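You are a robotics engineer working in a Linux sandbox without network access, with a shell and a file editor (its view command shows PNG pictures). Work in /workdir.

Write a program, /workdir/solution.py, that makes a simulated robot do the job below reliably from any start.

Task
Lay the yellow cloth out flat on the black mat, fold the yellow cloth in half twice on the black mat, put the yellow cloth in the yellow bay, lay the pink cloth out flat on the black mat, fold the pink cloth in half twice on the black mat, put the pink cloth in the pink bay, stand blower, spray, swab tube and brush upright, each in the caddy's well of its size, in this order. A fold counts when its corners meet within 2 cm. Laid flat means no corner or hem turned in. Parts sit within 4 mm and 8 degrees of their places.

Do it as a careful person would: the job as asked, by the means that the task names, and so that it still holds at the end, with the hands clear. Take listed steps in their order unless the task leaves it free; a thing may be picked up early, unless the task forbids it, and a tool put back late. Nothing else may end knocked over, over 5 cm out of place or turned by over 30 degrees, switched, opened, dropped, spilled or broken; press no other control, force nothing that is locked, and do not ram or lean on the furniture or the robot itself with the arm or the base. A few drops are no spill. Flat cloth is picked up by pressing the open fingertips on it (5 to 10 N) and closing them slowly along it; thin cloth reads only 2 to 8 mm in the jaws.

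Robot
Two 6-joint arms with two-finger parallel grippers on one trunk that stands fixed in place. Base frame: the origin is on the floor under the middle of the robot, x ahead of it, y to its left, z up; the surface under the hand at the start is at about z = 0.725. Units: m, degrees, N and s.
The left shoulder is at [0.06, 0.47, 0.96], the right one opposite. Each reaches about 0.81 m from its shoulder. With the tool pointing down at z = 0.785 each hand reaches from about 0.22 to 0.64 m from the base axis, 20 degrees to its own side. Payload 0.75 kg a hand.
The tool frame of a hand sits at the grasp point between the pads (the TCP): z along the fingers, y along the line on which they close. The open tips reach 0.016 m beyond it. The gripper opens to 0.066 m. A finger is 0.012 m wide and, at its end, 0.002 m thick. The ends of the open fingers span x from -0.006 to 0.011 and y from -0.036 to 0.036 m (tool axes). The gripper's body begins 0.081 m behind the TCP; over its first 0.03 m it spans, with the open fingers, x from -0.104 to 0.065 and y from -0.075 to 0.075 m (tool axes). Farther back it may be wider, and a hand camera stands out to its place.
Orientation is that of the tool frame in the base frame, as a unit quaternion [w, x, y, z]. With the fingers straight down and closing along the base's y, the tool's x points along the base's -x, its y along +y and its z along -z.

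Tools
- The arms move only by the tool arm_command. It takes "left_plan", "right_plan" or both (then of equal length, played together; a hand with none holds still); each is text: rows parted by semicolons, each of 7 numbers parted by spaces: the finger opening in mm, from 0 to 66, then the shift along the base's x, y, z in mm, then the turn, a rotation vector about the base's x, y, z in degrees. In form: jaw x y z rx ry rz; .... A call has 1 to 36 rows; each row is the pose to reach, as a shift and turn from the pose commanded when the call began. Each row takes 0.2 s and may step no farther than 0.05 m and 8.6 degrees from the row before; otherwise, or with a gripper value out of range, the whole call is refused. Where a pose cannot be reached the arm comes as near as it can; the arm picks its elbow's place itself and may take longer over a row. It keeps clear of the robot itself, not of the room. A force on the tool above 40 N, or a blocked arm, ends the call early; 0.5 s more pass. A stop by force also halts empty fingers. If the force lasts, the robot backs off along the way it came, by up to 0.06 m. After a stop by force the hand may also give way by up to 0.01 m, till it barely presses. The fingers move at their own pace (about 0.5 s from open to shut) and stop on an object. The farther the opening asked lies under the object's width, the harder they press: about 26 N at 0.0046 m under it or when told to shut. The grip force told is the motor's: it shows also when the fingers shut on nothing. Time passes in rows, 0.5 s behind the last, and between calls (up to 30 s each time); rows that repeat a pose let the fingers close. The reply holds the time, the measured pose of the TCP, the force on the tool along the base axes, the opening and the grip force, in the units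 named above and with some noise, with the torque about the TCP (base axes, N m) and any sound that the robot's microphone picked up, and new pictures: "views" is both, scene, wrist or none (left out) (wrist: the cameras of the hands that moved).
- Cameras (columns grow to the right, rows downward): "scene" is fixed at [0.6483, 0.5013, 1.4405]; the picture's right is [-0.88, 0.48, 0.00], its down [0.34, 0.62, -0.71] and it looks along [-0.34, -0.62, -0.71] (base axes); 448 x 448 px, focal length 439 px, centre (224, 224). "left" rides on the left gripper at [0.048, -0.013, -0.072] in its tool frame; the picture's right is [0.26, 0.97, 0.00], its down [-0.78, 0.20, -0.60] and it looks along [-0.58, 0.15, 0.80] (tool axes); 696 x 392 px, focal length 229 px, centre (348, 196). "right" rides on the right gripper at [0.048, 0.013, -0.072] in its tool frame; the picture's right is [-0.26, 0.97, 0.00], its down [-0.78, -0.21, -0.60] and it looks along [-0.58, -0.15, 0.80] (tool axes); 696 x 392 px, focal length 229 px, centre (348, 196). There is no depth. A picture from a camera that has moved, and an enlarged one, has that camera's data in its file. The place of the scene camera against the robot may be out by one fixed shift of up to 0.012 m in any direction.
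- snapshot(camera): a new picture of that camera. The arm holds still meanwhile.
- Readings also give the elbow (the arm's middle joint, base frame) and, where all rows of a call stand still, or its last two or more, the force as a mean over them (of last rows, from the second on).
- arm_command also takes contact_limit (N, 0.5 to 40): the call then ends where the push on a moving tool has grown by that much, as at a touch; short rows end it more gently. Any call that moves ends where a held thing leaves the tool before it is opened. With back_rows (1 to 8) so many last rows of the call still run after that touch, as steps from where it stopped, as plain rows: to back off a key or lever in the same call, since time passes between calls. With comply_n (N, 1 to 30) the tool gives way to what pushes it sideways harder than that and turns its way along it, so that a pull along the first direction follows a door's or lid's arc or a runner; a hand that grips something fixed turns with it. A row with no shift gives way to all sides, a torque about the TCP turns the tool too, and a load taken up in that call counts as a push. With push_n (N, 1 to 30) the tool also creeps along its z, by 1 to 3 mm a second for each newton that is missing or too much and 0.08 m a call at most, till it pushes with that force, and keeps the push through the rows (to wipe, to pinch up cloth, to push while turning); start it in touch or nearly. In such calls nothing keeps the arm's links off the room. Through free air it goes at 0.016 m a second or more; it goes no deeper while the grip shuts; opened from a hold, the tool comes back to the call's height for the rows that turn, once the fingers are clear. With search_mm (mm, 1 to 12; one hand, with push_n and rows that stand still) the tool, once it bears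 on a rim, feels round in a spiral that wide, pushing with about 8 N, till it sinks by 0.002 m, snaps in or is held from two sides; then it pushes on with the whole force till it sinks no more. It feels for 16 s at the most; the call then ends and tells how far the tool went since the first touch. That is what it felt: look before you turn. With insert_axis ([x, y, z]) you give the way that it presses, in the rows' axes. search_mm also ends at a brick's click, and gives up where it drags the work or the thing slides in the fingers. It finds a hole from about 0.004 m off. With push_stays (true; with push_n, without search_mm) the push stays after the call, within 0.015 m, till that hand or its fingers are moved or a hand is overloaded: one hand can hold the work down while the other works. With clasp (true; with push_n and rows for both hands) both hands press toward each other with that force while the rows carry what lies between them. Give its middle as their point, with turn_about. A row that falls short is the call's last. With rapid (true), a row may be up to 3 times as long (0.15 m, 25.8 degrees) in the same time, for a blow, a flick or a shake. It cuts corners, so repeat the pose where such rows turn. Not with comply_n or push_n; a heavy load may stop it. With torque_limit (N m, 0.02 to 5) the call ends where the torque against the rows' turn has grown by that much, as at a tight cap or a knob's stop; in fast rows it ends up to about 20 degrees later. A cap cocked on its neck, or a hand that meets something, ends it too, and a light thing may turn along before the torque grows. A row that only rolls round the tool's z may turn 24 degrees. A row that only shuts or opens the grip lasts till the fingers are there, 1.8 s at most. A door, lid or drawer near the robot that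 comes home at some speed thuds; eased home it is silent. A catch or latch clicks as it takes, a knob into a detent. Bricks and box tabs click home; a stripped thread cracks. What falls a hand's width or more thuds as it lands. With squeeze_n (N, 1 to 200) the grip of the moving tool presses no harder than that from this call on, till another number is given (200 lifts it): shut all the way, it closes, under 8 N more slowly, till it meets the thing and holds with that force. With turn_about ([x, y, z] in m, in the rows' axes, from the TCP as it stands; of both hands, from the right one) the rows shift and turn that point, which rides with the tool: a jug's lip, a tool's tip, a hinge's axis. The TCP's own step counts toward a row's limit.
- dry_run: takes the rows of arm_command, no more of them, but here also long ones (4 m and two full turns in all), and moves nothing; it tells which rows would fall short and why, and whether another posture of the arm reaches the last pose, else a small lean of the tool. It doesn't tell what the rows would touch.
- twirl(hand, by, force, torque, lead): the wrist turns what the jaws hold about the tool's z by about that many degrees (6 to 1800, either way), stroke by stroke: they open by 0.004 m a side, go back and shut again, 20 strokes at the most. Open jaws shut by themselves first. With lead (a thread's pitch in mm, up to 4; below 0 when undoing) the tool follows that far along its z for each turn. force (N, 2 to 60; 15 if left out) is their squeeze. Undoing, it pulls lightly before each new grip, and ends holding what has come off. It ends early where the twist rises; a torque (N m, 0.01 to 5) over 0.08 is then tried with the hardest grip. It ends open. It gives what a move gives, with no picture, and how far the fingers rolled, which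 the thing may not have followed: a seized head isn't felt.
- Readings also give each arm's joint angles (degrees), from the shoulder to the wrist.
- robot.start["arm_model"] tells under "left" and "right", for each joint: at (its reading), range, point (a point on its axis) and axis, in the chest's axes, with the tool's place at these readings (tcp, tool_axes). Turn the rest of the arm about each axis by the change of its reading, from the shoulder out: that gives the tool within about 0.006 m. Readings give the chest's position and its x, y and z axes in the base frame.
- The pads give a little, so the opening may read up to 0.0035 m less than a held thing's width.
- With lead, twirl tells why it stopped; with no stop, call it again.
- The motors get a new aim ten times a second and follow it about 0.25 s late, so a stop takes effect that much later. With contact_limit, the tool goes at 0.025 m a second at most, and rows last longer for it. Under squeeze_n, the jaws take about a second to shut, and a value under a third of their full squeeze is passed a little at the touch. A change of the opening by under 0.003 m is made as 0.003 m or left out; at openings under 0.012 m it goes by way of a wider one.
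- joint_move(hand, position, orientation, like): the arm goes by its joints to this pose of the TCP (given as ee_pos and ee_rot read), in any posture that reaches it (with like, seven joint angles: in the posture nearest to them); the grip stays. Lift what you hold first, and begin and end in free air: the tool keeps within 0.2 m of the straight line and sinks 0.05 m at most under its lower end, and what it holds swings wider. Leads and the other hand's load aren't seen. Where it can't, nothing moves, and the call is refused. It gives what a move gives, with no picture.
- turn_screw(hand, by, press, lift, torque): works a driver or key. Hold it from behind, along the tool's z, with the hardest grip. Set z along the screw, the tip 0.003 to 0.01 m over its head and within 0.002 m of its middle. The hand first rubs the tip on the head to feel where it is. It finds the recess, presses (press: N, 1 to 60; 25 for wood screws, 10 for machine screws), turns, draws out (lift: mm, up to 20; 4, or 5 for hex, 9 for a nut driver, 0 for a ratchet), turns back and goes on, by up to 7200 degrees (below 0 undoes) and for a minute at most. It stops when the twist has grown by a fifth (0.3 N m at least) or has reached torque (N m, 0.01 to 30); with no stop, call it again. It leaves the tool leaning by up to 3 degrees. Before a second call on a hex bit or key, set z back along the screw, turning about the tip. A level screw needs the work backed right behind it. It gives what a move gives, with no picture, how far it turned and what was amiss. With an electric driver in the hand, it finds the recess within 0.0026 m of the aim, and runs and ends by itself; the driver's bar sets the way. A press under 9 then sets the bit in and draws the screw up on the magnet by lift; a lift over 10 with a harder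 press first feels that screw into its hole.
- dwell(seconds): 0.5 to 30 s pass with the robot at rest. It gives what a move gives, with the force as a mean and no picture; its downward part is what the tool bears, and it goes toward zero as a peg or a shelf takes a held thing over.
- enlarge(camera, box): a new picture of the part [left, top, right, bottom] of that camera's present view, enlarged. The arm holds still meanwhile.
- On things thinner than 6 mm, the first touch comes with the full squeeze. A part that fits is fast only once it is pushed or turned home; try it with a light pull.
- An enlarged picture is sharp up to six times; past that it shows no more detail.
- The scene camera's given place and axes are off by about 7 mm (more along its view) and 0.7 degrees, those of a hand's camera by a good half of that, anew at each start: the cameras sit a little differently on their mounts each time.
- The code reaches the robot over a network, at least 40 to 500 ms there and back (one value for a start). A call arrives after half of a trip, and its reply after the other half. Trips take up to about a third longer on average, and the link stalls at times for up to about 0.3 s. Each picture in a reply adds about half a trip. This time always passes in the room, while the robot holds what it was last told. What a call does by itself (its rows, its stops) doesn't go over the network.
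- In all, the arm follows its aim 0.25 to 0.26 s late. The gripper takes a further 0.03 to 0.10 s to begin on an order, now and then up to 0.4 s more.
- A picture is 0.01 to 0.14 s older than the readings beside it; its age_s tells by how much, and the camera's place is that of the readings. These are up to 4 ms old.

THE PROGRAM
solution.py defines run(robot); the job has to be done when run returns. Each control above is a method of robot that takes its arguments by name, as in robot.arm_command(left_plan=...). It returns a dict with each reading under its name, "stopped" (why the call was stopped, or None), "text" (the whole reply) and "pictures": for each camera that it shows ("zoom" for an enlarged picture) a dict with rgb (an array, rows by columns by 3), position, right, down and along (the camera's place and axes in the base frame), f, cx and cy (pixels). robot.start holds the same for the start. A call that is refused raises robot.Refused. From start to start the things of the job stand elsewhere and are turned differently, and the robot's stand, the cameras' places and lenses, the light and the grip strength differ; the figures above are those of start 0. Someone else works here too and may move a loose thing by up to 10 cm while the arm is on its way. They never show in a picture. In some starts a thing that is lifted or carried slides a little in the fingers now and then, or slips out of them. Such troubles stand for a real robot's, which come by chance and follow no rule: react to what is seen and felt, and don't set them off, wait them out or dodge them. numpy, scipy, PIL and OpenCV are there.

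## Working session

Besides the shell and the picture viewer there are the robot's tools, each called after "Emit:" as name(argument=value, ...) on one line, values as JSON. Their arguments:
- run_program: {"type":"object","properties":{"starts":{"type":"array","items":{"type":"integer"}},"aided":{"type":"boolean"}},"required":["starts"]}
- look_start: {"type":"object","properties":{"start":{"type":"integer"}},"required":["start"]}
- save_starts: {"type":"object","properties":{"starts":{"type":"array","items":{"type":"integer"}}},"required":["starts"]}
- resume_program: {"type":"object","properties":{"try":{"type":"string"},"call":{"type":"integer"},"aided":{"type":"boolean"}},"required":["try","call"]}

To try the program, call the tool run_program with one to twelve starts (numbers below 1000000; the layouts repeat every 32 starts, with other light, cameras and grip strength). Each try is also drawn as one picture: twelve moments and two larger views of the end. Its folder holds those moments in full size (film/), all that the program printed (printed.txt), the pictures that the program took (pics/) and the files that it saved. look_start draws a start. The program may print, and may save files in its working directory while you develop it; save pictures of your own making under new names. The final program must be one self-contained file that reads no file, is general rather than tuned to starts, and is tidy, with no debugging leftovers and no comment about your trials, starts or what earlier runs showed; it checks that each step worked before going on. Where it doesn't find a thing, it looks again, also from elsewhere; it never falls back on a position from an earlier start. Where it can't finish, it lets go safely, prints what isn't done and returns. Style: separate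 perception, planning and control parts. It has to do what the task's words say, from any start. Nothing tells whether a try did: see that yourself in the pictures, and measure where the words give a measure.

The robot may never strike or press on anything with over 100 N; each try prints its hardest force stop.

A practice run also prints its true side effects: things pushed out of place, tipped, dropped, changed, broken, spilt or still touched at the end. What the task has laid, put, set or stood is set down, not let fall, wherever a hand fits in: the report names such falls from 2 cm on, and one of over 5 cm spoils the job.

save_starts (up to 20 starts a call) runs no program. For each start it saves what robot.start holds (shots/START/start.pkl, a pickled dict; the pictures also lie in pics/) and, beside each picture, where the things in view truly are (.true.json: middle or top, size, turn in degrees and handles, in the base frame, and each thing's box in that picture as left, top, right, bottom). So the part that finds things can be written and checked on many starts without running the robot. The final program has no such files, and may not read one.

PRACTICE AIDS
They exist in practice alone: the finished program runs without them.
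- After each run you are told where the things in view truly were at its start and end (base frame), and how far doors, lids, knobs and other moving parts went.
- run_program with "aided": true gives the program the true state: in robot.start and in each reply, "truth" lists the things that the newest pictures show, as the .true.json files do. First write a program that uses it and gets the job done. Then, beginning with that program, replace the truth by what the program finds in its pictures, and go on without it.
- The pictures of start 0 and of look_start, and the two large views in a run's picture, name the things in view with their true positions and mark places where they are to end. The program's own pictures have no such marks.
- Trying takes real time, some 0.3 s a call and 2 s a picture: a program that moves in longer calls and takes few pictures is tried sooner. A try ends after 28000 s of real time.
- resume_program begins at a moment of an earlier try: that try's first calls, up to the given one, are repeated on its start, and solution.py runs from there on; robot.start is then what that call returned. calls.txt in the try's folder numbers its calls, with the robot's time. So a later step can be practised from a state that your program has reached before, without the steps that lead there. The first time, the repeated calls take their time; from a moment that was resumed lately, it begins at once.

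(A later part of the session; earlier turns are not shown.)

View /workdir/runs/077_start805/film.png

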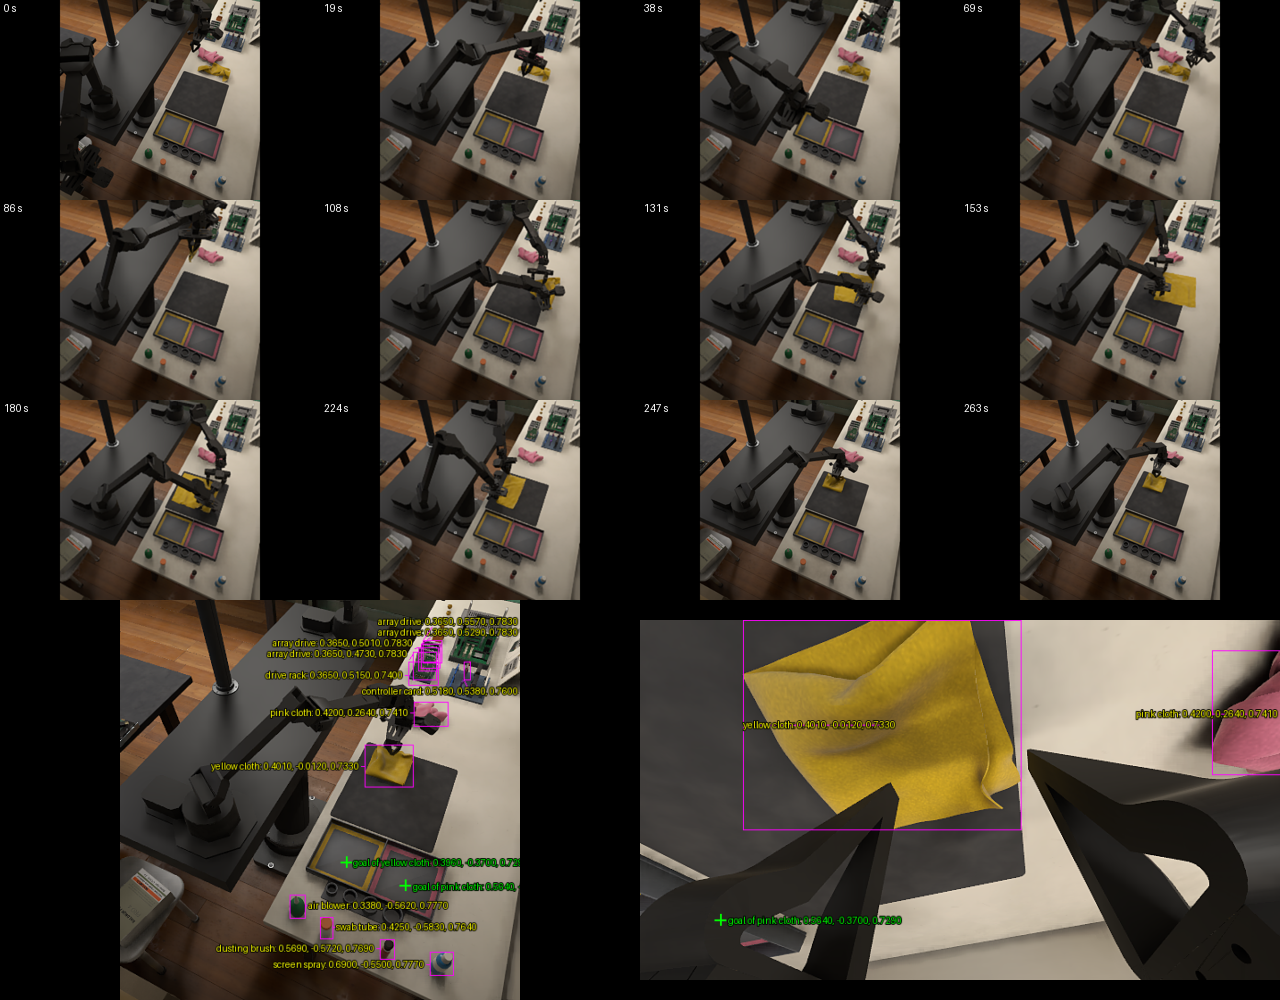

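```bash
cd /workdir; wc -l src/*.py; cat dev/x43.py; cat src/f_run.py
```

```text
   188 src/a_geometry.py
   284 src/b_perception.py
   197 src/b_perception2.py
   221 src/b_perception3.py
    91 src/c_planning.py
   488 src/c_planning2.py
   103 src/c_planning3.py
   292 src/d_control.py
    56 src/e_job.py
   279 src/e_job2.py
   221 src/e_job3.py
    24 src/f_run.py
  2444 total
def rel(rig,name):
    rig.look('scene'); t=truth(_ST['cloth']+' cloth'); c=np.array(t['own_corners']); c=c[_ST.setdefault('order',np.lexsort((c[:,2],-np.round(c[:,1]*5))))]
    o=c[0]*1; o[2]=0.727; print(name,np.round((c-o)*1000).astype(int).tolist(),'xy %.0f 3d %.0f'%tuple(1000*max(norm((a-b)[:k]) for a in c for b in c) for k in (2,3)),'b',mm(c[0][:2]))
def run(robot):
    job=restore('/workdir/runs/%s/ck/%sstrip.pkl'%BASE,robot); rig=job.rig; _ST['cloth']=job.colour
    v,g,_=dload('/workdir/runs/%s/d/%s_see.pkl'%BASE); strip=Quad(job.silhouette(v,g,job.colour)); rel(rig,'strip')
    hand='right'; arm=rig.kinematics[hand]; along=unit(strip.middle_of(2)-strip.middle_of(0)); far=-left_of(along)
    grasp=scoops(arm,at_height(strip.rim_at(0,ASIDE),MAT_Z),strip.inward(0),*SCOOP)[0]; rig.take({hand:grasp}); print('width',rig.width(hand))
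    start=grasp.shut.tip[:2]; end=strip.middle_of(2)+END*along+ASIDE*far
    rig.pursue({hand:[held_pose(arm,start+s*(end-start),MAT_Z+z,grasp.yaw,along,t) for s,z,t in ARC]},speed=SPEED,pause=1)
    rig.settle([hand],0.003,2); rel(rig,'laid'); job.unroll({hand:along}); rel(rig,'unrolled')
    way=direction(heading(along)-20); s=[s for s in ironing_strokes(arm,strip.corners[2]-0.008*far-0.055*way,way) if s.pose.R[:,0]@grasp.pose.R[:,0]>0][0]
    rig.iron({hand:s}); rig.withdraw([hand]); rel(rig,'corner')
    job.expected=strip.centre+0.06*along; job.find(0.1)
BASE=('076_start805','142'); SCOOP=(36.,4.,0.,0.005,0.012,8.5); END=-0.018; ASIDE=0.0; SPEED=0.1
ARC=((0.08,0.03,5),(0.25,0.07,4),(0.5,0.1,0),(0.75,0.08,0),(0.95,0.045,0),(1.0,0.018,0))


# --------------------------------------------------------------------------------------
# The job: all of it
# --------------------------------------------------------------------------------------
def clear_hands(rig):
    """Opens the hands and takes them up to their places of rest."""
    rig.grip({hand: FULL_OPEN for hand in HANDS}, rows=3)
    rig.rest(*HANDS)


def run(robot):
    rig = Rig(robot)
    items = ItemJob(rig)
    steps = [("find the mat and the caddy", lambda: calibrate(rig))]
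    steps += [(f"fold and stow the {colour} cloth", lambda colour=colour: ClothJob(rig, colour).do()) for colour in BAY_CENTRES]
    steps += [(f"stand the {item.name} in its well", lambda item=item: items.stand(item)) for item in ITEMS]
    try:
        while steps:
            steps[0][1]()
            steps.pop(0)
    except (Unfinished, robot.Refused) as trouble:
        print(f"Stopped: {trouble}. Not done: " + "; ".join(name for name, _ in steps))
    clear_hands(rig)
```

```bash
cd /workdir; cat src/e_job2.py
```

```text
# --------------------------------------------------------------------------------------
# The job: one cloth
# --------------------------------------------------------------------------------------
class ClothJob:
    """Lays one cloth flat, folds it twice and puts it in its bay, looking after each move."""

    MOVES = 30

    def __init__(self, rig, colour):
        self.rig, self.colour = rig, colour
        self.table = Table(rig.kinematics, rig.calibration.place("mat"), rig.calibration.place("caddy"), np.zeros((0, 2)))
        self.bay = self.table.caddy.apply(at_height(BAY_CENTRES[colour], 0.0))[:2]
        self.history, self.expected = History(), None

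    def silhouette(self, view, grid, colour):
        return cloth_silhouette(view, colour, grid, barred=over_caddy(self.table.caddy, grid.points(0.0), 0.003))

    def places_to_look(self):
        """Where the cloth should be, then where the scene camera shows it, then all over the table."""
        if self.expected is not None:
            yield self.expected
        self.rig.rest(*HANDS)
        shape = self.silhouette(self.rig.look("scene"), Grid(np.array([0.15, -0.6]), np.array([0.8, 0.55]), 0.002), self.colour)
        if shape:
            yield shape.centre
        yield from (self.table.on_mat(0.0, y) for y in (0.0, 0.25, 0.45))

    def find(self, cover=0.16):
        """The cloth's silhouette, from a viewpoint that shows all of it."""
        for centre in self.places_to_look():
            best = None
            for attempt in range(3):
                hand = "left" if centre[1] > (0.08 if attempt < 2 else -0.05) else "right"
                view, grid = self.rig.survey(hand, centre, cover + 0.02 * attempt, 0.07)
                shape = self.silhouette(view, grid, self.colour)
                if shape is None:
                    break
                shape.view = view  #dbg
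                best = min(best or shape, shape, key=lambda found: found.hidden)
                if shape.hidden < 0.015:
                    break
                dbg("hidden", shape.hidden); draw(shape, view, "hidden")  #dbg
                centre = (shape.rim.min(axis=0) + shape.rim.max(axis=0)) / 2
            if best:
                other = self.silhouette(view, grid, next(colour for colour in BAY_CENTRES if colour != self.colour))
                self.table.other_cloth = other.rim if other else self.table.other_cloth
                self.expected = best.centre
                report(self, best); checkpoint(self, 'see')  #dbg
                return best
        raise Unfinished(f"the {self.colour} cloth was not found")

    def lies_open(self, quad):
        """Whether the cloth lies on the mat and open but for its very edges."""
        dbg("quad", mm(quad.lengths), "dent bulge blunt skew margin", mm([quad.dent, quad.bulge, quad.blunt, quad.skew, quad.margin_on(self.table.mat, MAT_SIZE)]), mm(quad.blunts))  #dbg
        return (np.all(np.abs(quad.lengths - CLOTH_SIDE + 0.018) < 0.034) and quad.skew < 0.035 and quad.dent < 0.035
                and quad.blunt < 0.04 and quad.margin_on(self.table.mat, MAT_SIZE) > -0.015)

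    def iron(self, sheet):
        """Strokes out the edges that are turned up or in. Gives the sheet as it then lies."""
        tried = []
        for _ in range(2):
            lacks = plan_ironing(find_lacks(sheet), tried)
            offsets(self, sheet, "iron"); dbg("lacks", [(each.rank, mm(each.depth)) for each in lacks])  #dbg
            plans = list(filter(None, [ironing_stroke(self.table, lack) for lack in lacks]))
            if not plans or not self.lies_open(sheet):
                break
            tried += lacks
            draw(sheet.shape, sheet.shape.view, "iron", [(s.pose.tip[:2], s.pose.tip[:2] + 1.8 * s.drift[:2]) for _, s in plans])  #dbg
            for hand, stroke in plans:
                if self.rig.approach({hand: stroke}):
                    self.rig.iron({hand: stroke})
                self.rig.withdraw([hand])
            sheet = Quad(self.find())
        return sheet

    def lay_flat(self):
        """Spreads the cloth by ever better corners, and irons it, till it lies flat on the mat."""
        best_area, idle, tolerance = 0.0, 0, 0.012
        for _ in range(self.MOVES):
            sheet = Quad(self.find())
            if self.lies_open(sheet):
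                sheet = self.iron(sheet)
                worst = max(lack.depth for lack in find_lacks(sheet))
                dbg("worst", mm(worst))  #dbg
                if worst < tolerance and sheet.skew < 0.02 and sheet.margin_on(self.table.mat, MAT_SIZE) > -0.008:
                    return sheet
                tolerance += 0.002
            shape = sheet.shape
            best_area, idle = (shape.area, 0) if shape.area > best_area + 0.003 else (best_area, idle + 1)
            stuck = idle > 3 and shape.area < 0.8 * CLOTH_SIDE ** 2
            spread = None if stuck else plan_spread(self.table, shape, self.history)
            if spread:
                show(shape, "spread", spread.grasps, spread.handles)  #dbg
                self.spread(spread)
                continue
            drag = plan_drag(self.table, shape, self.history)
            if drag is None:
                raise Unfinished(f"the {self.colour} cloth is out of reach")
            show(shape, "drag", {drag.hand: drag.grasp}, {drag.hand: drag.handle})  #dbg
            self.drag(drag)
            best_area, idle = 0.0, 0
        raise Unfinished(f"the {self.colour} cloth could not be laid flat")

    def take(self, grasps, handles):
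        """Takes hold and lifts a little. If a hand is empty, lets go again and notes where."""
        rig = self.rig
        if len(rig.take(grasps)) == len(grasps):
            rig.shift({hand: 0.025 * UP for hand in grasps}, speed=0.08)
            state(rig, grasps, "lifted")  #dbg
        empty = [hand for hand in grasps if hand not in rig.holding(grasps) or rig.jaw[hand] > 0]
        if empty:
            dbg("MISSED", empty)  #dbg
            self.history.missed += [handles[hand].point for hand in empty]
            rig.let_go(grasps)
        return not empty

    def set_down(self, hands):
        """After a move was cut short: lowers whatever the hands hold on to the table."""
        rig = self.rig
        dbg("SET DOWN")  #dbg
        ends = {hand: rig.pose(hand) for hand in hands}
        aside = at_height(self.table.on_mat(0.0, 0.05) - np.mean([pose.tip[:2] for pose in ends.values()], axis=0), 0.0)
        for height in (max(0.82, *(pose.tip[2] for pose in ends.values())), MAT_Z + 0.035):
            rig.follow({hand: leaning_into_reach(rig.kinematics[hand], tip_pose(at_height(pose.tip + aside, height), pose.R))
                        for hand, pose in ends.items()}, speed=0.12)
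        rig.let_go(hands)
        self.history, self.expected = History(), self.table.on_mat(0.0, 0.05)

    def drag(self, plan):
        rig, hand = self.rig, plan.hand
        if not self.take({hand: plan.grasp}, {hand: plan.handle}):
            return
        if rig.pursue({hand: plan.rise}, pause=2) or rig.pursue({hand: plan.lay}):
            return self.set_down([hand])
        rig.let_go([hand])
        start, end = plan.rise[-1].tip[:2], plan.lay[-1].tip[:2]
        self.history = History(unit(start - end), [end] * int(plan.handle.merit > 0.9))
        self.expected = end + 0.15 * self.history.trail

    def tauten(self, span, now):
        """Draws the hands apart till the cloth between them is taut. Gives its length, or None."""
        rig, now = self.rig, now.copy()
        length = span_state({hand: rig.pose(hand) for hand in HANDS})[4]
        for step in range(10):
            now[4] += 0.022
            stop = rig.follow(span.paths([now]), speed=0.07, pause=1)
            before, length = length, span_state({hand: rig.pose(hand) for hand in HANDS})[4]
            pull = (rig.force("right") - rig.force("left"))[:2] @ direction(now[3])
            dbg("tauten", mm([now[4], length, length - before]), round(pull, 1))  #dbg
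            if stop or len(rig.holding(HANDS)) < 2 or length > 0.34:
                break
            if pull > 16 or step and length - before < 0.01:
                return length - 0.004
        return None

    def spread(self, plan):
        rig, span = self.rig, plan.span
        if not self.take(plan.grasps, plan.handles):
            return
        *up, hanging = rise(self.table, {hand: rig.pose(hand) for hand in HANDS})
        if rig.pursue(span.paths([*up, hanging])):
            return self.set_down(HANDS)
        neat = plan.length is not None
        taut = None if neat else self.tauten(span, hanging)
        length = plan.length or taut or span_state({hand: rig.pose(hand) for hand in HANDS})[4]
        start, *lay = (mat_lay if neat else outward_lay)(self.table, length)
        state(rig, HANDS, "taut neat %s" % neat)  #dbg
        if rig.pursue(span.paths(between([*hanging[:4], length, 0.0], start, 3)), pause=3):
            return self.set_down(HANDS)
        if neat:
            rig.settle(HANDS, 0.002, 2, (0, 0, 1))
            state(rig, HANDS, "level")  #dbg
        if rig.pursue(span.paths(lay), speed=0.15, pause=1):
            return self.set_down(HANDS)
        state(rig, HANDS, "laid")  #dbg
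        ends = [rig.pose(hand).tip[:2] for hand in HANDS if plan.handles[hand].merit > 0.9]
        if neat:
            self.unroll({hand: direction(start[3] - 90 + 15 * side) for hand, side in SIDES.items()})
        else:
            rig.let_go(HANDS)
        self.history = History(unit(start[:2] - lay[-1][:2]), ends, doubled=taut is not None and taut > 0.255)
        self.expected = lay[-1][:2] + 0.115 * self.history.trail

    def unroll(self, ways):
        """Lets go of an edge that was trailed to its place, and strokes out what the fingers had rolled up."""
        rig = self.rig
        strokes = unrolling_strokes(rig.kinematics, {hand: rig.pose(hand) for hand in ways}, ways)
        dbg("unroll", list(strokes))  #dbg
        rig.grip({hand: 34.0 for hand in ways})
        rig.shift({hand: 0.03 * UP for hand in ways}, speed=0.1)
        if strokes:
            rig.iron(strokes)
        rig.withdraw(ways)

    def sweep_off(self, span, lay):
        """Opens the hands a little and goes on, so that the trailing fingers lay down what was held."""
        now, onward = lay[-1], np.array([*unit(lay[-1][:2] - lay[-2][:2]), 0.0, 0.0, 0.0, 0.0])
        self.rig.grip({hand: 26.0 for hand in HANDS})
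        self.rig.follow(span.paths([now + 0.03 * onward + [0, 0, 0.002, 0, 0, 0],
                                    now + 0.04 * onward + [0, 0, 0.05, 0, 0.03, -now[5]]]), speed=0.08)
        self.rig.withdraw(HANDS)

    def fold_lengthwise(self, sheet):
        """Lifts the cloth by the middles of its side hems and trails it on to the mat, doubled."""
        rig = self.rig
        plan = plan_first_fold(self.table, sheet, self.bay)
        if plan is None:
            return None
        grasps, span, end = plan
        show(sheet.shape, "fold1", grasps)  #dbg
        if len(rig.take(grasps)) < 2:
            rig.let_go(HANDS)
            return None
        up, lay = first_fold_states(span_state({hand: rig.pose(hand) for hand in HANDS}), end)
        if rig.pursue(span.paths(up), speed=0.1, pause=2) or rig.pursue(span.paths(lay), speed=0.1, pause=1):
            self.set_down(HANDS)
            return None
        state(rig, HANDS, "laid")  #dbg
        self.sweep_off(span, lay)
        self.expected = lay[-1][:2] + [0.055, 0.0]
        strip = Quad(self.find(0.14))
        dbg("strip", mm(strip.lengths), "dent bulge blunt skew margin", mm([strip.dent, strip.bulge, strip.blunt, strip.skew, strip.margin_on(self.table.mat, MAT_SIZE)]))  #dbg
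        show(strip.shape, "strip", {}); offsets(self, strip, "strip"); checkpoint(self, "strip")  #dbg
        return strip if is_neat_strip(strip) else None

    def fold_across(self, strip):
        """Scoops up both layers of the strip's right end and turns that half over on to the left one."""
        rig, hand = self.rig, "right"
        arm = rig.kinematics[hand]
        grasp = next(iter(scoops(arm, at_height(strip.rim_at(0), MAT_Z), strip.inward(0), drift=0.015)), None)
        if grasp is None or not rig.take({hand: grasp}):
            rig.let_go([hand])
            return None
        along = unit(strip.middle_of(2) - strip.middle_of(0))
        if rig.pursue({hand: second_fold_path(arm, grasp, strip.middle_of(2) - 0.037 * along)}, speed=0.1, pause=1):
            self.set_down([hand])
            return None
        rig.settle([hand], 0.003, 2)
        state(rig, [hand], "laid")  #dbg
        self.unroll({hand: along})
        self.expected = strip.centre + 0.06 * along
        packet = Quad(self.find(0.1))
        dbg("packet", mm(packet.lengths), "dent bulge blunt skew margin", mm([packet.dent, packet.bulge, packet.blunt, packet.skew, packet.margin_on(self.table.mat, MAT_SIZE)]))  #dbg
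        show(packet.shape, "packet", {}); offsets(self, packet, "packet"); checkpoint(self, "packet")  #dbg
        return packet

    def stow(self, packet):
        """Draws the folded cloth by its fold, low over the caddy's wall, into its bay."""
        rig, hand = self.rig, "right"
        arm = rig.kinematics[hand]
        grasp = next(iter(steep_scoops(arm, at_height(packet.middle_of(0), MAT_Z), packet.inward(0))), None)
        if grasp is None or not rig.take({hand: grasp}):
            rig.let_go([hand])
            return False
        way, sweep = stowing_paths(arm, grasp, rig.pose(hand).tip[:2], self.bay, self.table.caddy)
        if rig.pursue({hand: way}, speed=0.08, pause=1):
            self.set_down([hand])
            return False
        rig.settle([hand], 0.003, 2)
        state(rig, [hand], "laid")  #dbg
        rig.grip({hand: 22.0})
        rig.follow({hand: sweep}, speed=0.06)
        view, grid = rig.survey(hand, self.bay, 0.085, 0.02, (0.3,))
        dimg("bay", grid.sample(view, view.rgb, 0.735)[0]); dsave("bay", (view, grid, dict(_ST["truth"]))); spread_of(self.colour); checkpoint(self, "bay")  #dbg
        return True

    def do(self):
        _ST["cloth"] = self.colour  #dbg
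        for _ in range(3):
            sheet = self.lay_flat()
            checkpoint(self, "flat")  #dbg
            strip = self.fold_lengthwise(sheet)
            packet = strip and self.fold_across(strip)
            if packet and self.stow(packet):
                return
            self.history = History(doubled=True)
        raise Unfinished(f"the {self.colour} cloth could not be folded and put in its bay")
```

```bash
cd /workdir; cat src/c_planning2.py
```

```text
# --------------------------------------------------------------------------------------
# Planning: taking hold of cloth
# --------------------------------------------------------------------------------------
SIDES = {"left": 1, "right": -1}


def tilted(pose, toward, degrees):
    """The pose with its fingertips kept in place and pointing more toward a direction."""
    return tip_pose(pose.tip, turn(-np.radians(degrees) * at_height(left_of(toward), 0.0)) @ pose.R)


def leaning_into_reach(arm, pose):
    """The pose with its fingertips kept in place, leaning outward as far as it takes."""
    for lean in range(0, 70, 2):
        leaning = tilted(pose, direction(radial(arm, pose.tip)), lean)
        if arm.inverse(leaning)[1] > 0.016:
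            break
    return leaning


def rolled(arm, pose, toward, degrees):
    """The pose tilted by up to so many degrees, as far as the wrist stays well bent and off the trunk."""
    for tilt in np.linspace(0, degrees, 9)[1:] if degrees else ():
        if arm.inverse(tilted(pose, toward, tilt))[0][4] < np.radians(15) or arm.off_trunk(tilted(pose, toward, tilt)) < 0.001:
            return tilted(pose, toward, tilt - degrees / 8)
    return tilted(pose, toward, degrees)


def can_follow(arm, poses):
    """Whether the arm reaches all the poses, one after the other without unwinding a joint."""
    angles = np.array([arm.inverse(pose)[0] for pose in poses])
    return all(arm.reaches(pose, 0.008) for pose in poses) and np.abs(np.diff(angles, axis=0)).max() < np.radians(100)


def between(start, end, count):
    """So many even steps from one list of numbers to another, without the start."""
    return list(np.linspace(np.asarray(start, float), np.asarray(end, float), count + 1)[1:])


@dataclass
class Grasp:
    """The open fingertips press on at `pose`; the tool goes by `drift` while they shut."""

    pose: Pose
    yaw: float
    opening: float
    drift: np.ndarray
    force: float
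    cost: float

    @property
    def shut(self):
        return self.pose.shifted(self.drift)

    @property
    def fingertips(self):
        return self.pose.tip[:2] + np.outer([-1, 1], self.pose.R[:2, 1]) * self.opening / 2000


def grasps_at(arm, tip, closing, opening, tilt, drift, force, cost=0.0):
    """The ways to set both fingertips down round `tip`, closing along a direction."""
    found = []
    for yaw in heading(closing) + np.array([90, -90]):
        twist = abs(wrap(yaw - radial(arm, tip)))
        poses = ((lean, tilted(tip_pose(tip, tool_axes(yaw, lean if twist < 100 else -0.7 * lean)), closing, tilt))
                 for lean in range(0, 41, 4))
        poses = ((lean, pose) for lean, pose in poses if arm.reaches(pose) and arm.reaches(pose.shifted(drift + 0.04 * UP)))
        found += [Grasp(pose, yaw, opening, drift, force, cost + (lean / 40) ** 2 + (twist / 150) ** 2)
                  for lean, pose in itertools.islice(poses, 0, 7, 3)]
    return sorted(found, key=lambda grasp: grasp.cost)


def scoops(arm, edge, inward, opening=42.0, tilt=5.5, cost=0.0, beside=0.005, drift=0.011, force=8.5):
    """Grasps of all the layers at an edge: the outer fingertip comes down beside it and
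    pushes it up against the inner one."""
    middle = edge + at_height((opening / 2000 - beside) * inward, opening / 2000 * np.sin(np.radians(tilt)))
    return grasps_at(arm, middle, inward, opening, tilt, at_height(drift * inward, edge[2] - middle[2]), force, cost)


def steep_scoops(arm, edge, inward):
    """Scoops in which the inner fingertip keeps clear of the cloth till they shut."""
    return scoops(arm, edge, inward, 42.0, 12.0, drift=0.003, force=6.0)


def ironing_strokes(arm, middle, outward, cost=0.0):
    """Strokes that turn out an edge: one fingertip pins the cloth while the other, opening,
    runs under what is turned in and over the crease."""
    return grasps_at(arm, at_height(middle, MAT_Z), outward, 8.0, 3.5, at_height(0.032 * outward, 0.002), 7.0, cost)


def pinches(arm, middle, closing, opening=40.0, cost=0.0):
    """Grasps of the top layer alone: both fingertips press on it and raise a ridge."""
    return grasps_at(arm, middle, closing, opening, 0.0, np.zeros(3), 8.0, cost)


@dataclass
class Span:
    """Two hands that hold the ends of a line. A state of it is: x, y and z of its middle,
    its heading from right to left, its length, and the fingers' roll toward its right."""

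    arms: dict
    twists: dict

    def poses(self, state):
        x, y, z, bearing, length, roll = state
        along = direction(bearing)
        for pitch in range(0, 41, 6):
            poses = {}
            for hand, side in SIDES.items():
                axes = tool_axes(bearing + self.twists[hand], pitch, heading(-side * along))
                pose = tip_pose(np.array([x, y, z]) + at_height(side * length / 2 * along, 0.0), axes)
                poses[hand] = leaning_into_reach(self.arms[hand], rolled(self.arms[hand], pose, -left_of(along), roll))
            if hands_gap(*poses.values()) > 0.015:
                break
        return poses

    def paths(self, states):
        poses = [self.poses(state) for state in states]
        return {hand: [pair[hand] for pair in poses] for hand in HANDS}

    def can_follow(self, grasps, states):
        paths = self.paths(states)
        return (all(can_follow(self.arms[hand], [grasps[hand].shut] + paths[hand]) for hand in HANDS)
                and all(hands_gap(*pair) > 0.005 for pair in zip(*paths.values())))


def span_state(poses):
    """The state of the line between the fingertips at these poses."""
    across = (poses["left"].tip - poses["right"].tip)[:2]
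    return np.array([*(poses["left"].tip + poses["right"].tip) / 2, 90 + wrap(heading(across) - 90), norm(across), 0.0])


def grasp_pairs(options):
    """Pairs of grasps that keep the hands clear of each other, the handiest first."""
    for pair in sorted(itertools.product(options["left"], options["right"]), key=lambda pair: pair[0].cost + pair[1].cost):
        if all(hands_gap(*(grasp.pose.toward(grasp.shut, share) for grasp in pair)) > 0.01 for share in (0, 1)):
            yield dict(zip(HANDS, pair))


# --------------------------------------------------------------------------------------
# Planning: opening a crumpled cloth
# --------------------------------------------------------------------------------------
@dataclass
class Table:
    """What the cloth's plans need to know of the place of work."""

    arms: dict
    mat: Pose
    caddy: Pose
    other_cloth: np.ndarray

    def surface(self, place):
        on_mat = np.all(np.abs(self.mat.inverse().apply(at_height(place, 0.0))[:2]) < MAT_SIZE / 2)
        return at_height(place, MAT_Z if on_mat else TABLE_Z)

    def is_clear(self, grasp):
        """Whether the fingertips keep on the table and off the caddy and the other cloth."""
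        return not any(tip[0] < self.on_mat(-0.17, 0.0)[0] or over_caddy(self.caddy, tip, 0.015)
                       or (np.linalg.norm(self.other_cloth - tip, axis=1) < 0.012).any() for tip in grasp.fingertips)

    def on_mat(self, x, y):
        """A place given from the mat's middle along its sides."""
        return self.mat.apply([x, y, 0.0])[:2]

    @property
    def lane(self):
        """The y of the free lane, between both arms, in which a cloth is opened."""
        ahead = self.other_cloth[self.other_cloth[:, 1] > self.mat.p[1], 1]
        return float(np.clip(ahead.min(initial=1.0) - 0.17, self.mat.p[1] + 0.04, 0.0))


@dataclass
class Handle:
    """A place on a cloth's rim by which it may be taken."""

    point: np.ndarray
    inward: np.ndarray
    merit: float
    corner: Corner = None

    @property
    def is_square(self):
        return self.corner is not None and abs(self.corner.angle - 90) < 22 and self.corner.crookedness < 0.002


@dataclass
class History:
    """What the last moves tell of a cloth: which way it trailed, where true corners were let
    go, whether it may lie double, and where a grasp came up empty."""

    trail: np.ndarray = None
    released: list = field(default_factory=list)
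    doubled: bool = False
    missed: list = field(default_factory=list)


def find_handles(shape, history):
    """The corners of the silhouette, by how likely each is a corner of the cloth, and plain
    places on its outer rim between them. What hung lowest, and so trailed, is a corner."""
    handles = []
    for corner in shape.corners:
        merit = 0.7 * np.exp(-((corner.angle - 90) / 25) ** 2 - (corner.crookedness / 0.003) ** 2) + 0.1
        if history.trail is not None:
            merit += 0.8 * np.exp((corner.point @ history.trail - shape.extent(history.trail)[1]) / 0.05)
        merit += 0.5 * any(norm(corner.point - place) < 0.055 for place in history.released)
        square = corner.crookedness < 0.003
        handles.append(Handle(corner.point, corner.inward if square else shape.inward(corner.index), merit, corner))
    hull = cv2.convexHull((1000 * shape.rim).astype(np.float32))
    for index in range(0, len(shape.rim), 25):
        point = shape.rim[index]
        if cv2.pointPolygonTest(hull, tuple(1000 * point), True) < 5 and all(norm(point - h.point) > 0.02 for h in handles):
            handles.append(Handle(point, shape.inward(index), 0.0))
    for handle in handles:
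        handle.merit -= 0.3 * sum(norm(handle.point - place) < 0.03 for place in history.missed)
    return handles


def handle_grasps(table, hand, shape, handle, history, toward=None):
    """Grasps by a handle, best on its side toward a place. They keep away from the very tip
    of a corner, which would stay curled from the crease."""
    arm, found = table.arms[hand], []
    if history.doubled != (sum(norm(handle.point - place) < 0.03 for place in history.missed) % 3 == 2):
        for swing in (0, -45, 45, -75, 75):
            target, closing = handle.point + 0.045 * handle.inward, direction(heading(handle.inward) + swing)
            first, last = shape.section(target, closing, 0.07)
            if first < -0.022 and last > 0.022:
                found += pinches(arm, table.surface(target), closing, 36.0)
        return [grasp for grasp in found if table.is_clear(grasp)]
    index = int(np.linalg.norm(shape.rim - handle.point, axis=1).argmin())
    pointed = handle.corner is not None and handle.corner.angle < 135
    for run, swing in itertools.product((-38, 38) if pointed else (-30, 0, 30), (0, -30, 30)):
        site = (index + run) % len(shape.rim)
        aside = 0.0 if toward is None or not pointed else 1 - unit(shape.rim[site] - handle.point) @ unit(toward - handle.point)
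        closing = direction(heading(shape.inward(site, 12)) + swing)
        found += scoops(arm, table.surface(shape.rim[site]), closing, cost=(swing / 60) ** 2 + 0.3 * aside)
    return [grasp for grasp in found if table.is_clear(grasp)]


def hem_direction(handle, other):
    """The direction of the straight hem that leads from a square corner toward another, or None."""
    if not handle.is_square:
        return None
    hem = max((handle.corner.ahead, handle.corner.behind), key=lambda way: way @ (other.point - handle.point))
    return hem if hem @ unit(other.point - handle.point) > 0.85 else None


@dataclass
class Spread:
    """A plan to take a cloth by two places, draw them apart and lay it out. A hem is drawn to
    just under its known `length`, since a hard pull would crease it from end to end."""

    handles: dict
    grasps: dict
    span: Span
    length: float = None


def hanging_state(table, length):
    return np.array([0.36, table.lane, MAT_Z + 0.3, 90.0, length, 0.0])


def rise(table, poses):
    """The states from where the hands took hold up to where the cloth hangs free."""
    now = span_state(poses)
    return between(now, hanging_state(table, now[4]), 4)


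def outward_lay(table, length):
    """Trails the cloth out away from the robot, which leaves its lowest corners handy."""
    start = np.array([max(table.on_mat(-0.165, 0)[0], 0.27), table.lane, MAT_Z + 0.28, 90.0, length, 0.0])
    return [start] + between(start, [start[0] + 0.335, table.lane, MAT_Z + 0.022, 90.0, length, 0.0], 6)


def mat_lay(table, length):
    """Trails a cloth that hangs from one hem out over the mat, square with it. Its lower hem
    touches down while the hands already move, so that it stays behind."""
    bearing, hanging = heading(table.mat.R[:, 1]), CLOTH_SIDE - 0.026
    near = max(-0.022, 0.41 - table.mat.p[0]) - CLOTH_SIDE / 2
    ways = [[*table.on_mat(max(near + x, 0.25 - table.mat.p[0]), 0.022), MAT_Z + z, bearing, length, 0.0]
            for x, z in ((-0.05, hanging + 0.07), (-0.038, hanging + 0.034), (0.012, hanging + 0.008), (hanging, 0.016))]
    return [np.array(way) for way in ways[:-1]] + between(*ways[-2:], 6)


def hem_grasps(table, hand, shape, handle, hem, history):
    """Scoops across a hem, as near to its end as it lies straight; after a miss, of the other kind."""
    inward = left_of(hem) * np.sign(left_of(hem) @ handle.inward)
    misses = sum(norm(handle.point - place) < 0.03 for place in history.missed)
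    for run in (0.021, 0.028, 0.035):
        inside = handle.point + run * hem + 0.02 * inward
        first, _ = shape.section(inside, inward, 0.04)
        if first < -0.014:
            arm, edge = table.arms[hand], table.surface(inside + first * inward)
            found = steep_scoops(arm, edge, inward) if misses % 2 else scoops(arm, edge, inward, 36.0, 4.0)
            return [grasp for grasp in found if table.is_clear(grasp)]
    return []


def hem_spread(table, shape, handles, history):
    """A spread by the two ends of one hem, which is to end on the mat, or None."""
    hems = {hand: hem_direction(handles[hand], handles[other]) for hand, other in zip(HANDS, HANDS[::-1])}
    if history.doubled or any(hem is None for hem in hems.values()):
        return None
    options = {hand: hem_grasps(table, hand, shape, handles[hand], hem, history) for hand, hem in hems.items()}
    for grasps in itertools.islice(grasp_pairs(options), 4):
        span = Span(table.arms, {hand: grasps[hand].yaw - heading(-side * hems[hand]) for hand, side in SIDES.items()})
        up = rise(table, {hand: grasp.shut for hand, grasp in grasps.items()})
        if all(span.can_follow(grasps, up + lay(table, 0.215)) for lay in (outward_lay, mat_lay)):
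            apart = norm(handles["left"].point - handles["right"].point)
            return Spread(handles, grasps, span, up[-1][4] + CLOTH_SIDE - apart - 0.007)
    return None


def rough_spread(table, shape, handles, history):
    options = {hand: handle_grasps(table, hand, shape, handles[hand], history, handles[other].point)
               for hand, other in zip(HANDS, HANDS[::-1])}
    for grasps in itertools.islice(grasp_pairs(options), 4):
        shut = {hand: grasp.shut for hand, grasp in grasps.items()}
        _, _, _, bearing, length, _ = span_state(shut)
        span = Span(table.arms, {hand: grasp.yaw - bearing for hand, grasp in grasps.items()})
        if span.can_follow(grasps, rise(table, shut) + outward_lay(table, length)):
            return Spread(handles, grasps, span)
    return None


def pair_merit(shape, one, other):
    """Best are two likely corners a side's length apart, with all the cloth on one side of them."""
    length = norm(one.point - other.point)
    offsets = (shape.rim - one.point) @ left_of(unit(other.point - one.point))
    beyond = min(offsets.max(), -offsets.min())
    return one.merit + other.merit - 8 * max(0.0, 0.23 - length) - 20 * max(0.0, length - 0.275) - 12 * beyond


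def near_hem(shape):
    """The ends of the side toward the robot, if the cloth lies nearly open and that side is whole."""
    quad = Quad(shape)
    if shape.area < 0.7 * CLOTH_SIDE ** 2 or abs(quad.lengths[3] - CLOTH_SIDE) > 0.02:
        return []
    corners = [Corner(quad.corners[k], unit(quad.sides[k]), -unit(quad.sides[k - 1]), 0.0, 0) for k in (3, 0)]
    return [{hand: Handle(corner.point, corner.inward, 1.0, corner) for hand, corner in zip(HANDS, corners)}]


def handle_pairs(shape, history):
    """Places for both hands, the most promising first."""
    pairs = [(pair_merit(shape, *pair), sorted(pair, key=lambda handle: -handle.point[1]))
             for pair in itertools.combinations(find_handles(shape, history), 2) if norm(pair[0].point - pair[1].point) > 0.15]
    return [dict(zip(HANDS, order)) for merit, pair in sorted(pairs, key=lambda entry: -entry[0])[:12] if merit > 0.6
            for order in [pair, pair[::-1]][:1 + (abs(unit(pair[0].point - pair[1].point)[1]) < 0.5)]]


def plan_spread(table, shape, history):
    """The most promising spread that the arms can do, by a hem if they can, or None."""
    pairs = handle_pairs(shape, history)
    for planner, handles in [*itertools.product([hem_spread], pairs[:6] + near_hem(shape)), *itertools.product([rough_spread], pairs)]:
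        plan = planner(table, shape, handles, history)
        if plan:
            dbg("spread merit", [round(float(h.merit), 2) for h in handles.values()], planner.__name__)  #dbg
            return plan
    return None


@dataclass
class Drag:
    """A plan to hang a cloth from one hand and trail it out across the lane."""

    hand: str
    handle: Handle
    grasp: Grasp
    rise: list
    lay: list


def drag_by(table, hand, handle, grasp):
    arm, side = table.arms[hand], SIDES[hand]
    start = np.array([max(table.on_mat(-0.11, 0)[0], 0.32), table.lane - side * 0.21, MAT_Z + 0.35])
    end = np.array([start[0] + 0.12, table.lane + side * 0.18, MAT_Z + 0.022])
    first = radial(arm, grasp.shut.tip) + wrap(grasp.yaw - radial(arm, grasp.shut.tip))
    outward = radial(arm, (start + end) / 2)
    untwisted = wrap(first + heading(start - end) - heading(handle.inward) - outward)
    top = at_height(0.6 * grasp.shut.tip + 0.4 * start, start[2])
    for limit in (120, 80, 40):
        yaw = outward + np.clip(untwisted, -limit, limit)
        halfway = [*top, (first + yaw) / 2]
        rise, lay = ([leaning_into_reach(arm, tip_pose(way[:3], tool_axes(way[3]))) for way in ways] for ways in (
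            between([*grasp.shut.tip, first], halfway, 3) + between(halfway, [*start, yaw], 3),
            between([*start, yaw], [*end, yaw], 6)))
        if can_follow(arm, [grasp.shut] + rise + lay):
            return Drag(hand, handle, grasp, rise, lay)
    return None


def plan_drag(table, shape, history):
    """A drag by the likeliest corner that a hand can get, or None."""
    handles = sorted(find_handles(shape, history), key=lambda handle: -handle.merit - 3 * norm(handle.point - shape.centre))
    for handle in handles:
        options = [(hand, grasp) for hand in HANDS for grasp in handle_grasps(table, hand, shape, handle, history)]
        for hand, grasp in sorted(options, key=lambda option: option[1].cost)[:5]:
            plan = drag_by(table, hand, handle, grasp)
            if plan:
                return plan
    return None


# --------------------------------------------------------------------------------------
# Planning: folding and stowing
# --------------------------------------------------------------------------------------
def plan_ironing(lacks, tried):
    """The places to iron next: the worst of the surest kind that is left, well apart. A place
    is tried again only if it has got better."""
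    left = [lack for lack in lacks if lack.depth > 0.009 and not any(
        norm(lack.point - old.point) < 0.04 and lack.outward @ old.outward > 0.6 and lack.depth > old.depth - 0.004 for old in tried)]
    surest, chosen = max(1, min((lack.rank for lack in left), default=0)), []
    for lack in sorted(left, key=lambda lack: (-lack.depth - 0.3 * norm(lack.point - np.mean([each.point for each in lacks], axis=0)))):
        if lack.rank <= surest and all(norm(lack.point - other.point) > 0.07 for other in chosen):
            chosen.append(lack)
    return chosen


def ironing_stroke(table, lack):
    """A hand and its stroke that turns out an edge, or None if neither hand can."""
    options = []
    for swing in (0, -20, 20, -35, 35):
        outward = direction(heading(lack.outward) + swing)
        middle = lack.point - np.clip(lack.depth + 0.02, 0.035, 0.052) * outward
        if not over_caddy(table.caddy, middle + 0.067 * outward, 0.012):
            options += [(hand, stroke) for hand in HANDS for stroke in ironing_strokes(table.arms[hand], middle, outward, (swing / 30) ** 2)]
    return min(options, key=lambda option: option[1].cost, default=None)


def unrolling_strokes(arms, held, ways):
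    """The strokes that turn out, each its way, what hands at these poses let go."""
    options = {hand: [stroke for stroke in ironing_strokes(arms[hand], held[hand].tip[:2] - 0.033 * way, way)
                      if stroke.pose.R[:, 0] @ held[hand].R[:, 0] > 0] for hand, way in ways.items()}
    if len(options) == 2:
        return next(grasp_pairs(options), {})
    return {hand: found[0] for hand, found in options.items() if found}


def first_fold_states(now, end):
    """From the pinch up, out, and in again low to `end`, the fold's place and heading."""
    length, outward = now[4], -left_of(direction(end[2]))
    up = now + [0, 0, 0.145, 0, 0.008, 0]
    start = np.array([*(end[:2] + 0.15 * outward), MAT_Z + 0.135, end[2], length + 0.008, 0.0])
    return between(now, up, 3) + between(up, start, 3), between(start, [*end[:2], MAT_Z + 0.014, end[2], length, 25.0], 6)


def plan_first_fold(table, sheet, bay):
    """Pinches at the middles of the side hems, and a place for the fold in line with the bay."""
    nearer = -0.0025 * sheet.inward(3)
    options = {hand: pinches(table.arms[hand], at_height(sheet.middle_of(side) + 0.021 * sheet.inward(side) + nearer, MAT_Z),
                             unit(sheet.sides[side])) for hand, side in (("left", 2), ("right", 0))}
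    in_line = table.mat.inverse().apply(at_height(bay, 0.0))[0] - 0.055
    for grasps in itertools.islice(grasp_pairs(options), 4):
        now = span_state({hand: grasp.shut for hand, grasp in grasps.items()})
        span = Span(table.arms, {hand: grasp.yaw - now[3] for hand, grasp in grasps.items()})
        for x in np.arange(np.clip(in_line, -0.11, -0.02), -0.12, -0.01):
            end = np.array([*table.on_mat(x, 0.016), heading(table.mat.R[:, 1])])
            if span.can_follow(grasps, sum(first_fold_states(now, end), [])):
                return grasps, span, end
    return None


def held_pose(arm, place, z, yaw, toward, tilt):
    return leaning_into_reach(arm, rolled(arm, tip_pose(at_height(place, z), tool_axes(yaw)), toward, tilt))


def second_fold_path(arm, grasp, end):
    """The arc that turns the held edge over."""
    start = grasp.shut.tip[:2]
    return [held_pose(arm, start + share * (end - start), MAT_Z + z, grasp.yaw, unit(end - start), tilt) for share, z, tilt in (
        (0.08, 0.03, 5), (0.25, 0.065, 4), (0.5, 0.09, 0), (0.75, 0.068, 0), (0.92, 0.035, 0), (1.0, 0.018, 0))]


def stowing_paths(arm, grasp, start, bay, caddy):
    """The way of the held fold: over to the bay's line, over the wall and down at the bay's far
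    side, the hand turning with the way; and the sweep that lays the fold down."""
    back = caddy.R[:2, 1]
    wall, end = bay + 0.09 * back, bay - 0.047 * back
    run, aside = (start - wall) @ back, (start - wall) - (start - wall) @ back * back
    shares = np.linspace(1, 0, 7)[1:]
    places = [wall + share * run * back + aside * np.sin(share * np.pi / 2) ** 3 for share in shares] + [bay + 0.03 * back, end + 0.008 * back, end]
    heights = [*np.interp(shares, (0, 0.3, 1), (0.052, 0.045, 0.012)), 0.05, 0.044, 0.022]
    trailing = [unit(before - place) for before, place in zip([start] + places, places)]
    twist = wrap(grasp.yaw - heading(grasp.drift))
    way = [held_pose(arm, place, MAT_Z + z, heading(unit(trail + back)) + twist, back, 12) for place, z, trail in zip(places, heights, trailing)]
    return way, [held_pose(arm, end - run * back, MAT_Z + z, heading(back) + twist, back, tilt)
                 for run, z, tilt in ((0.015, 0.026, 8), (0.03, 0.038, 4), (0.03, 0.09, 0))]
```

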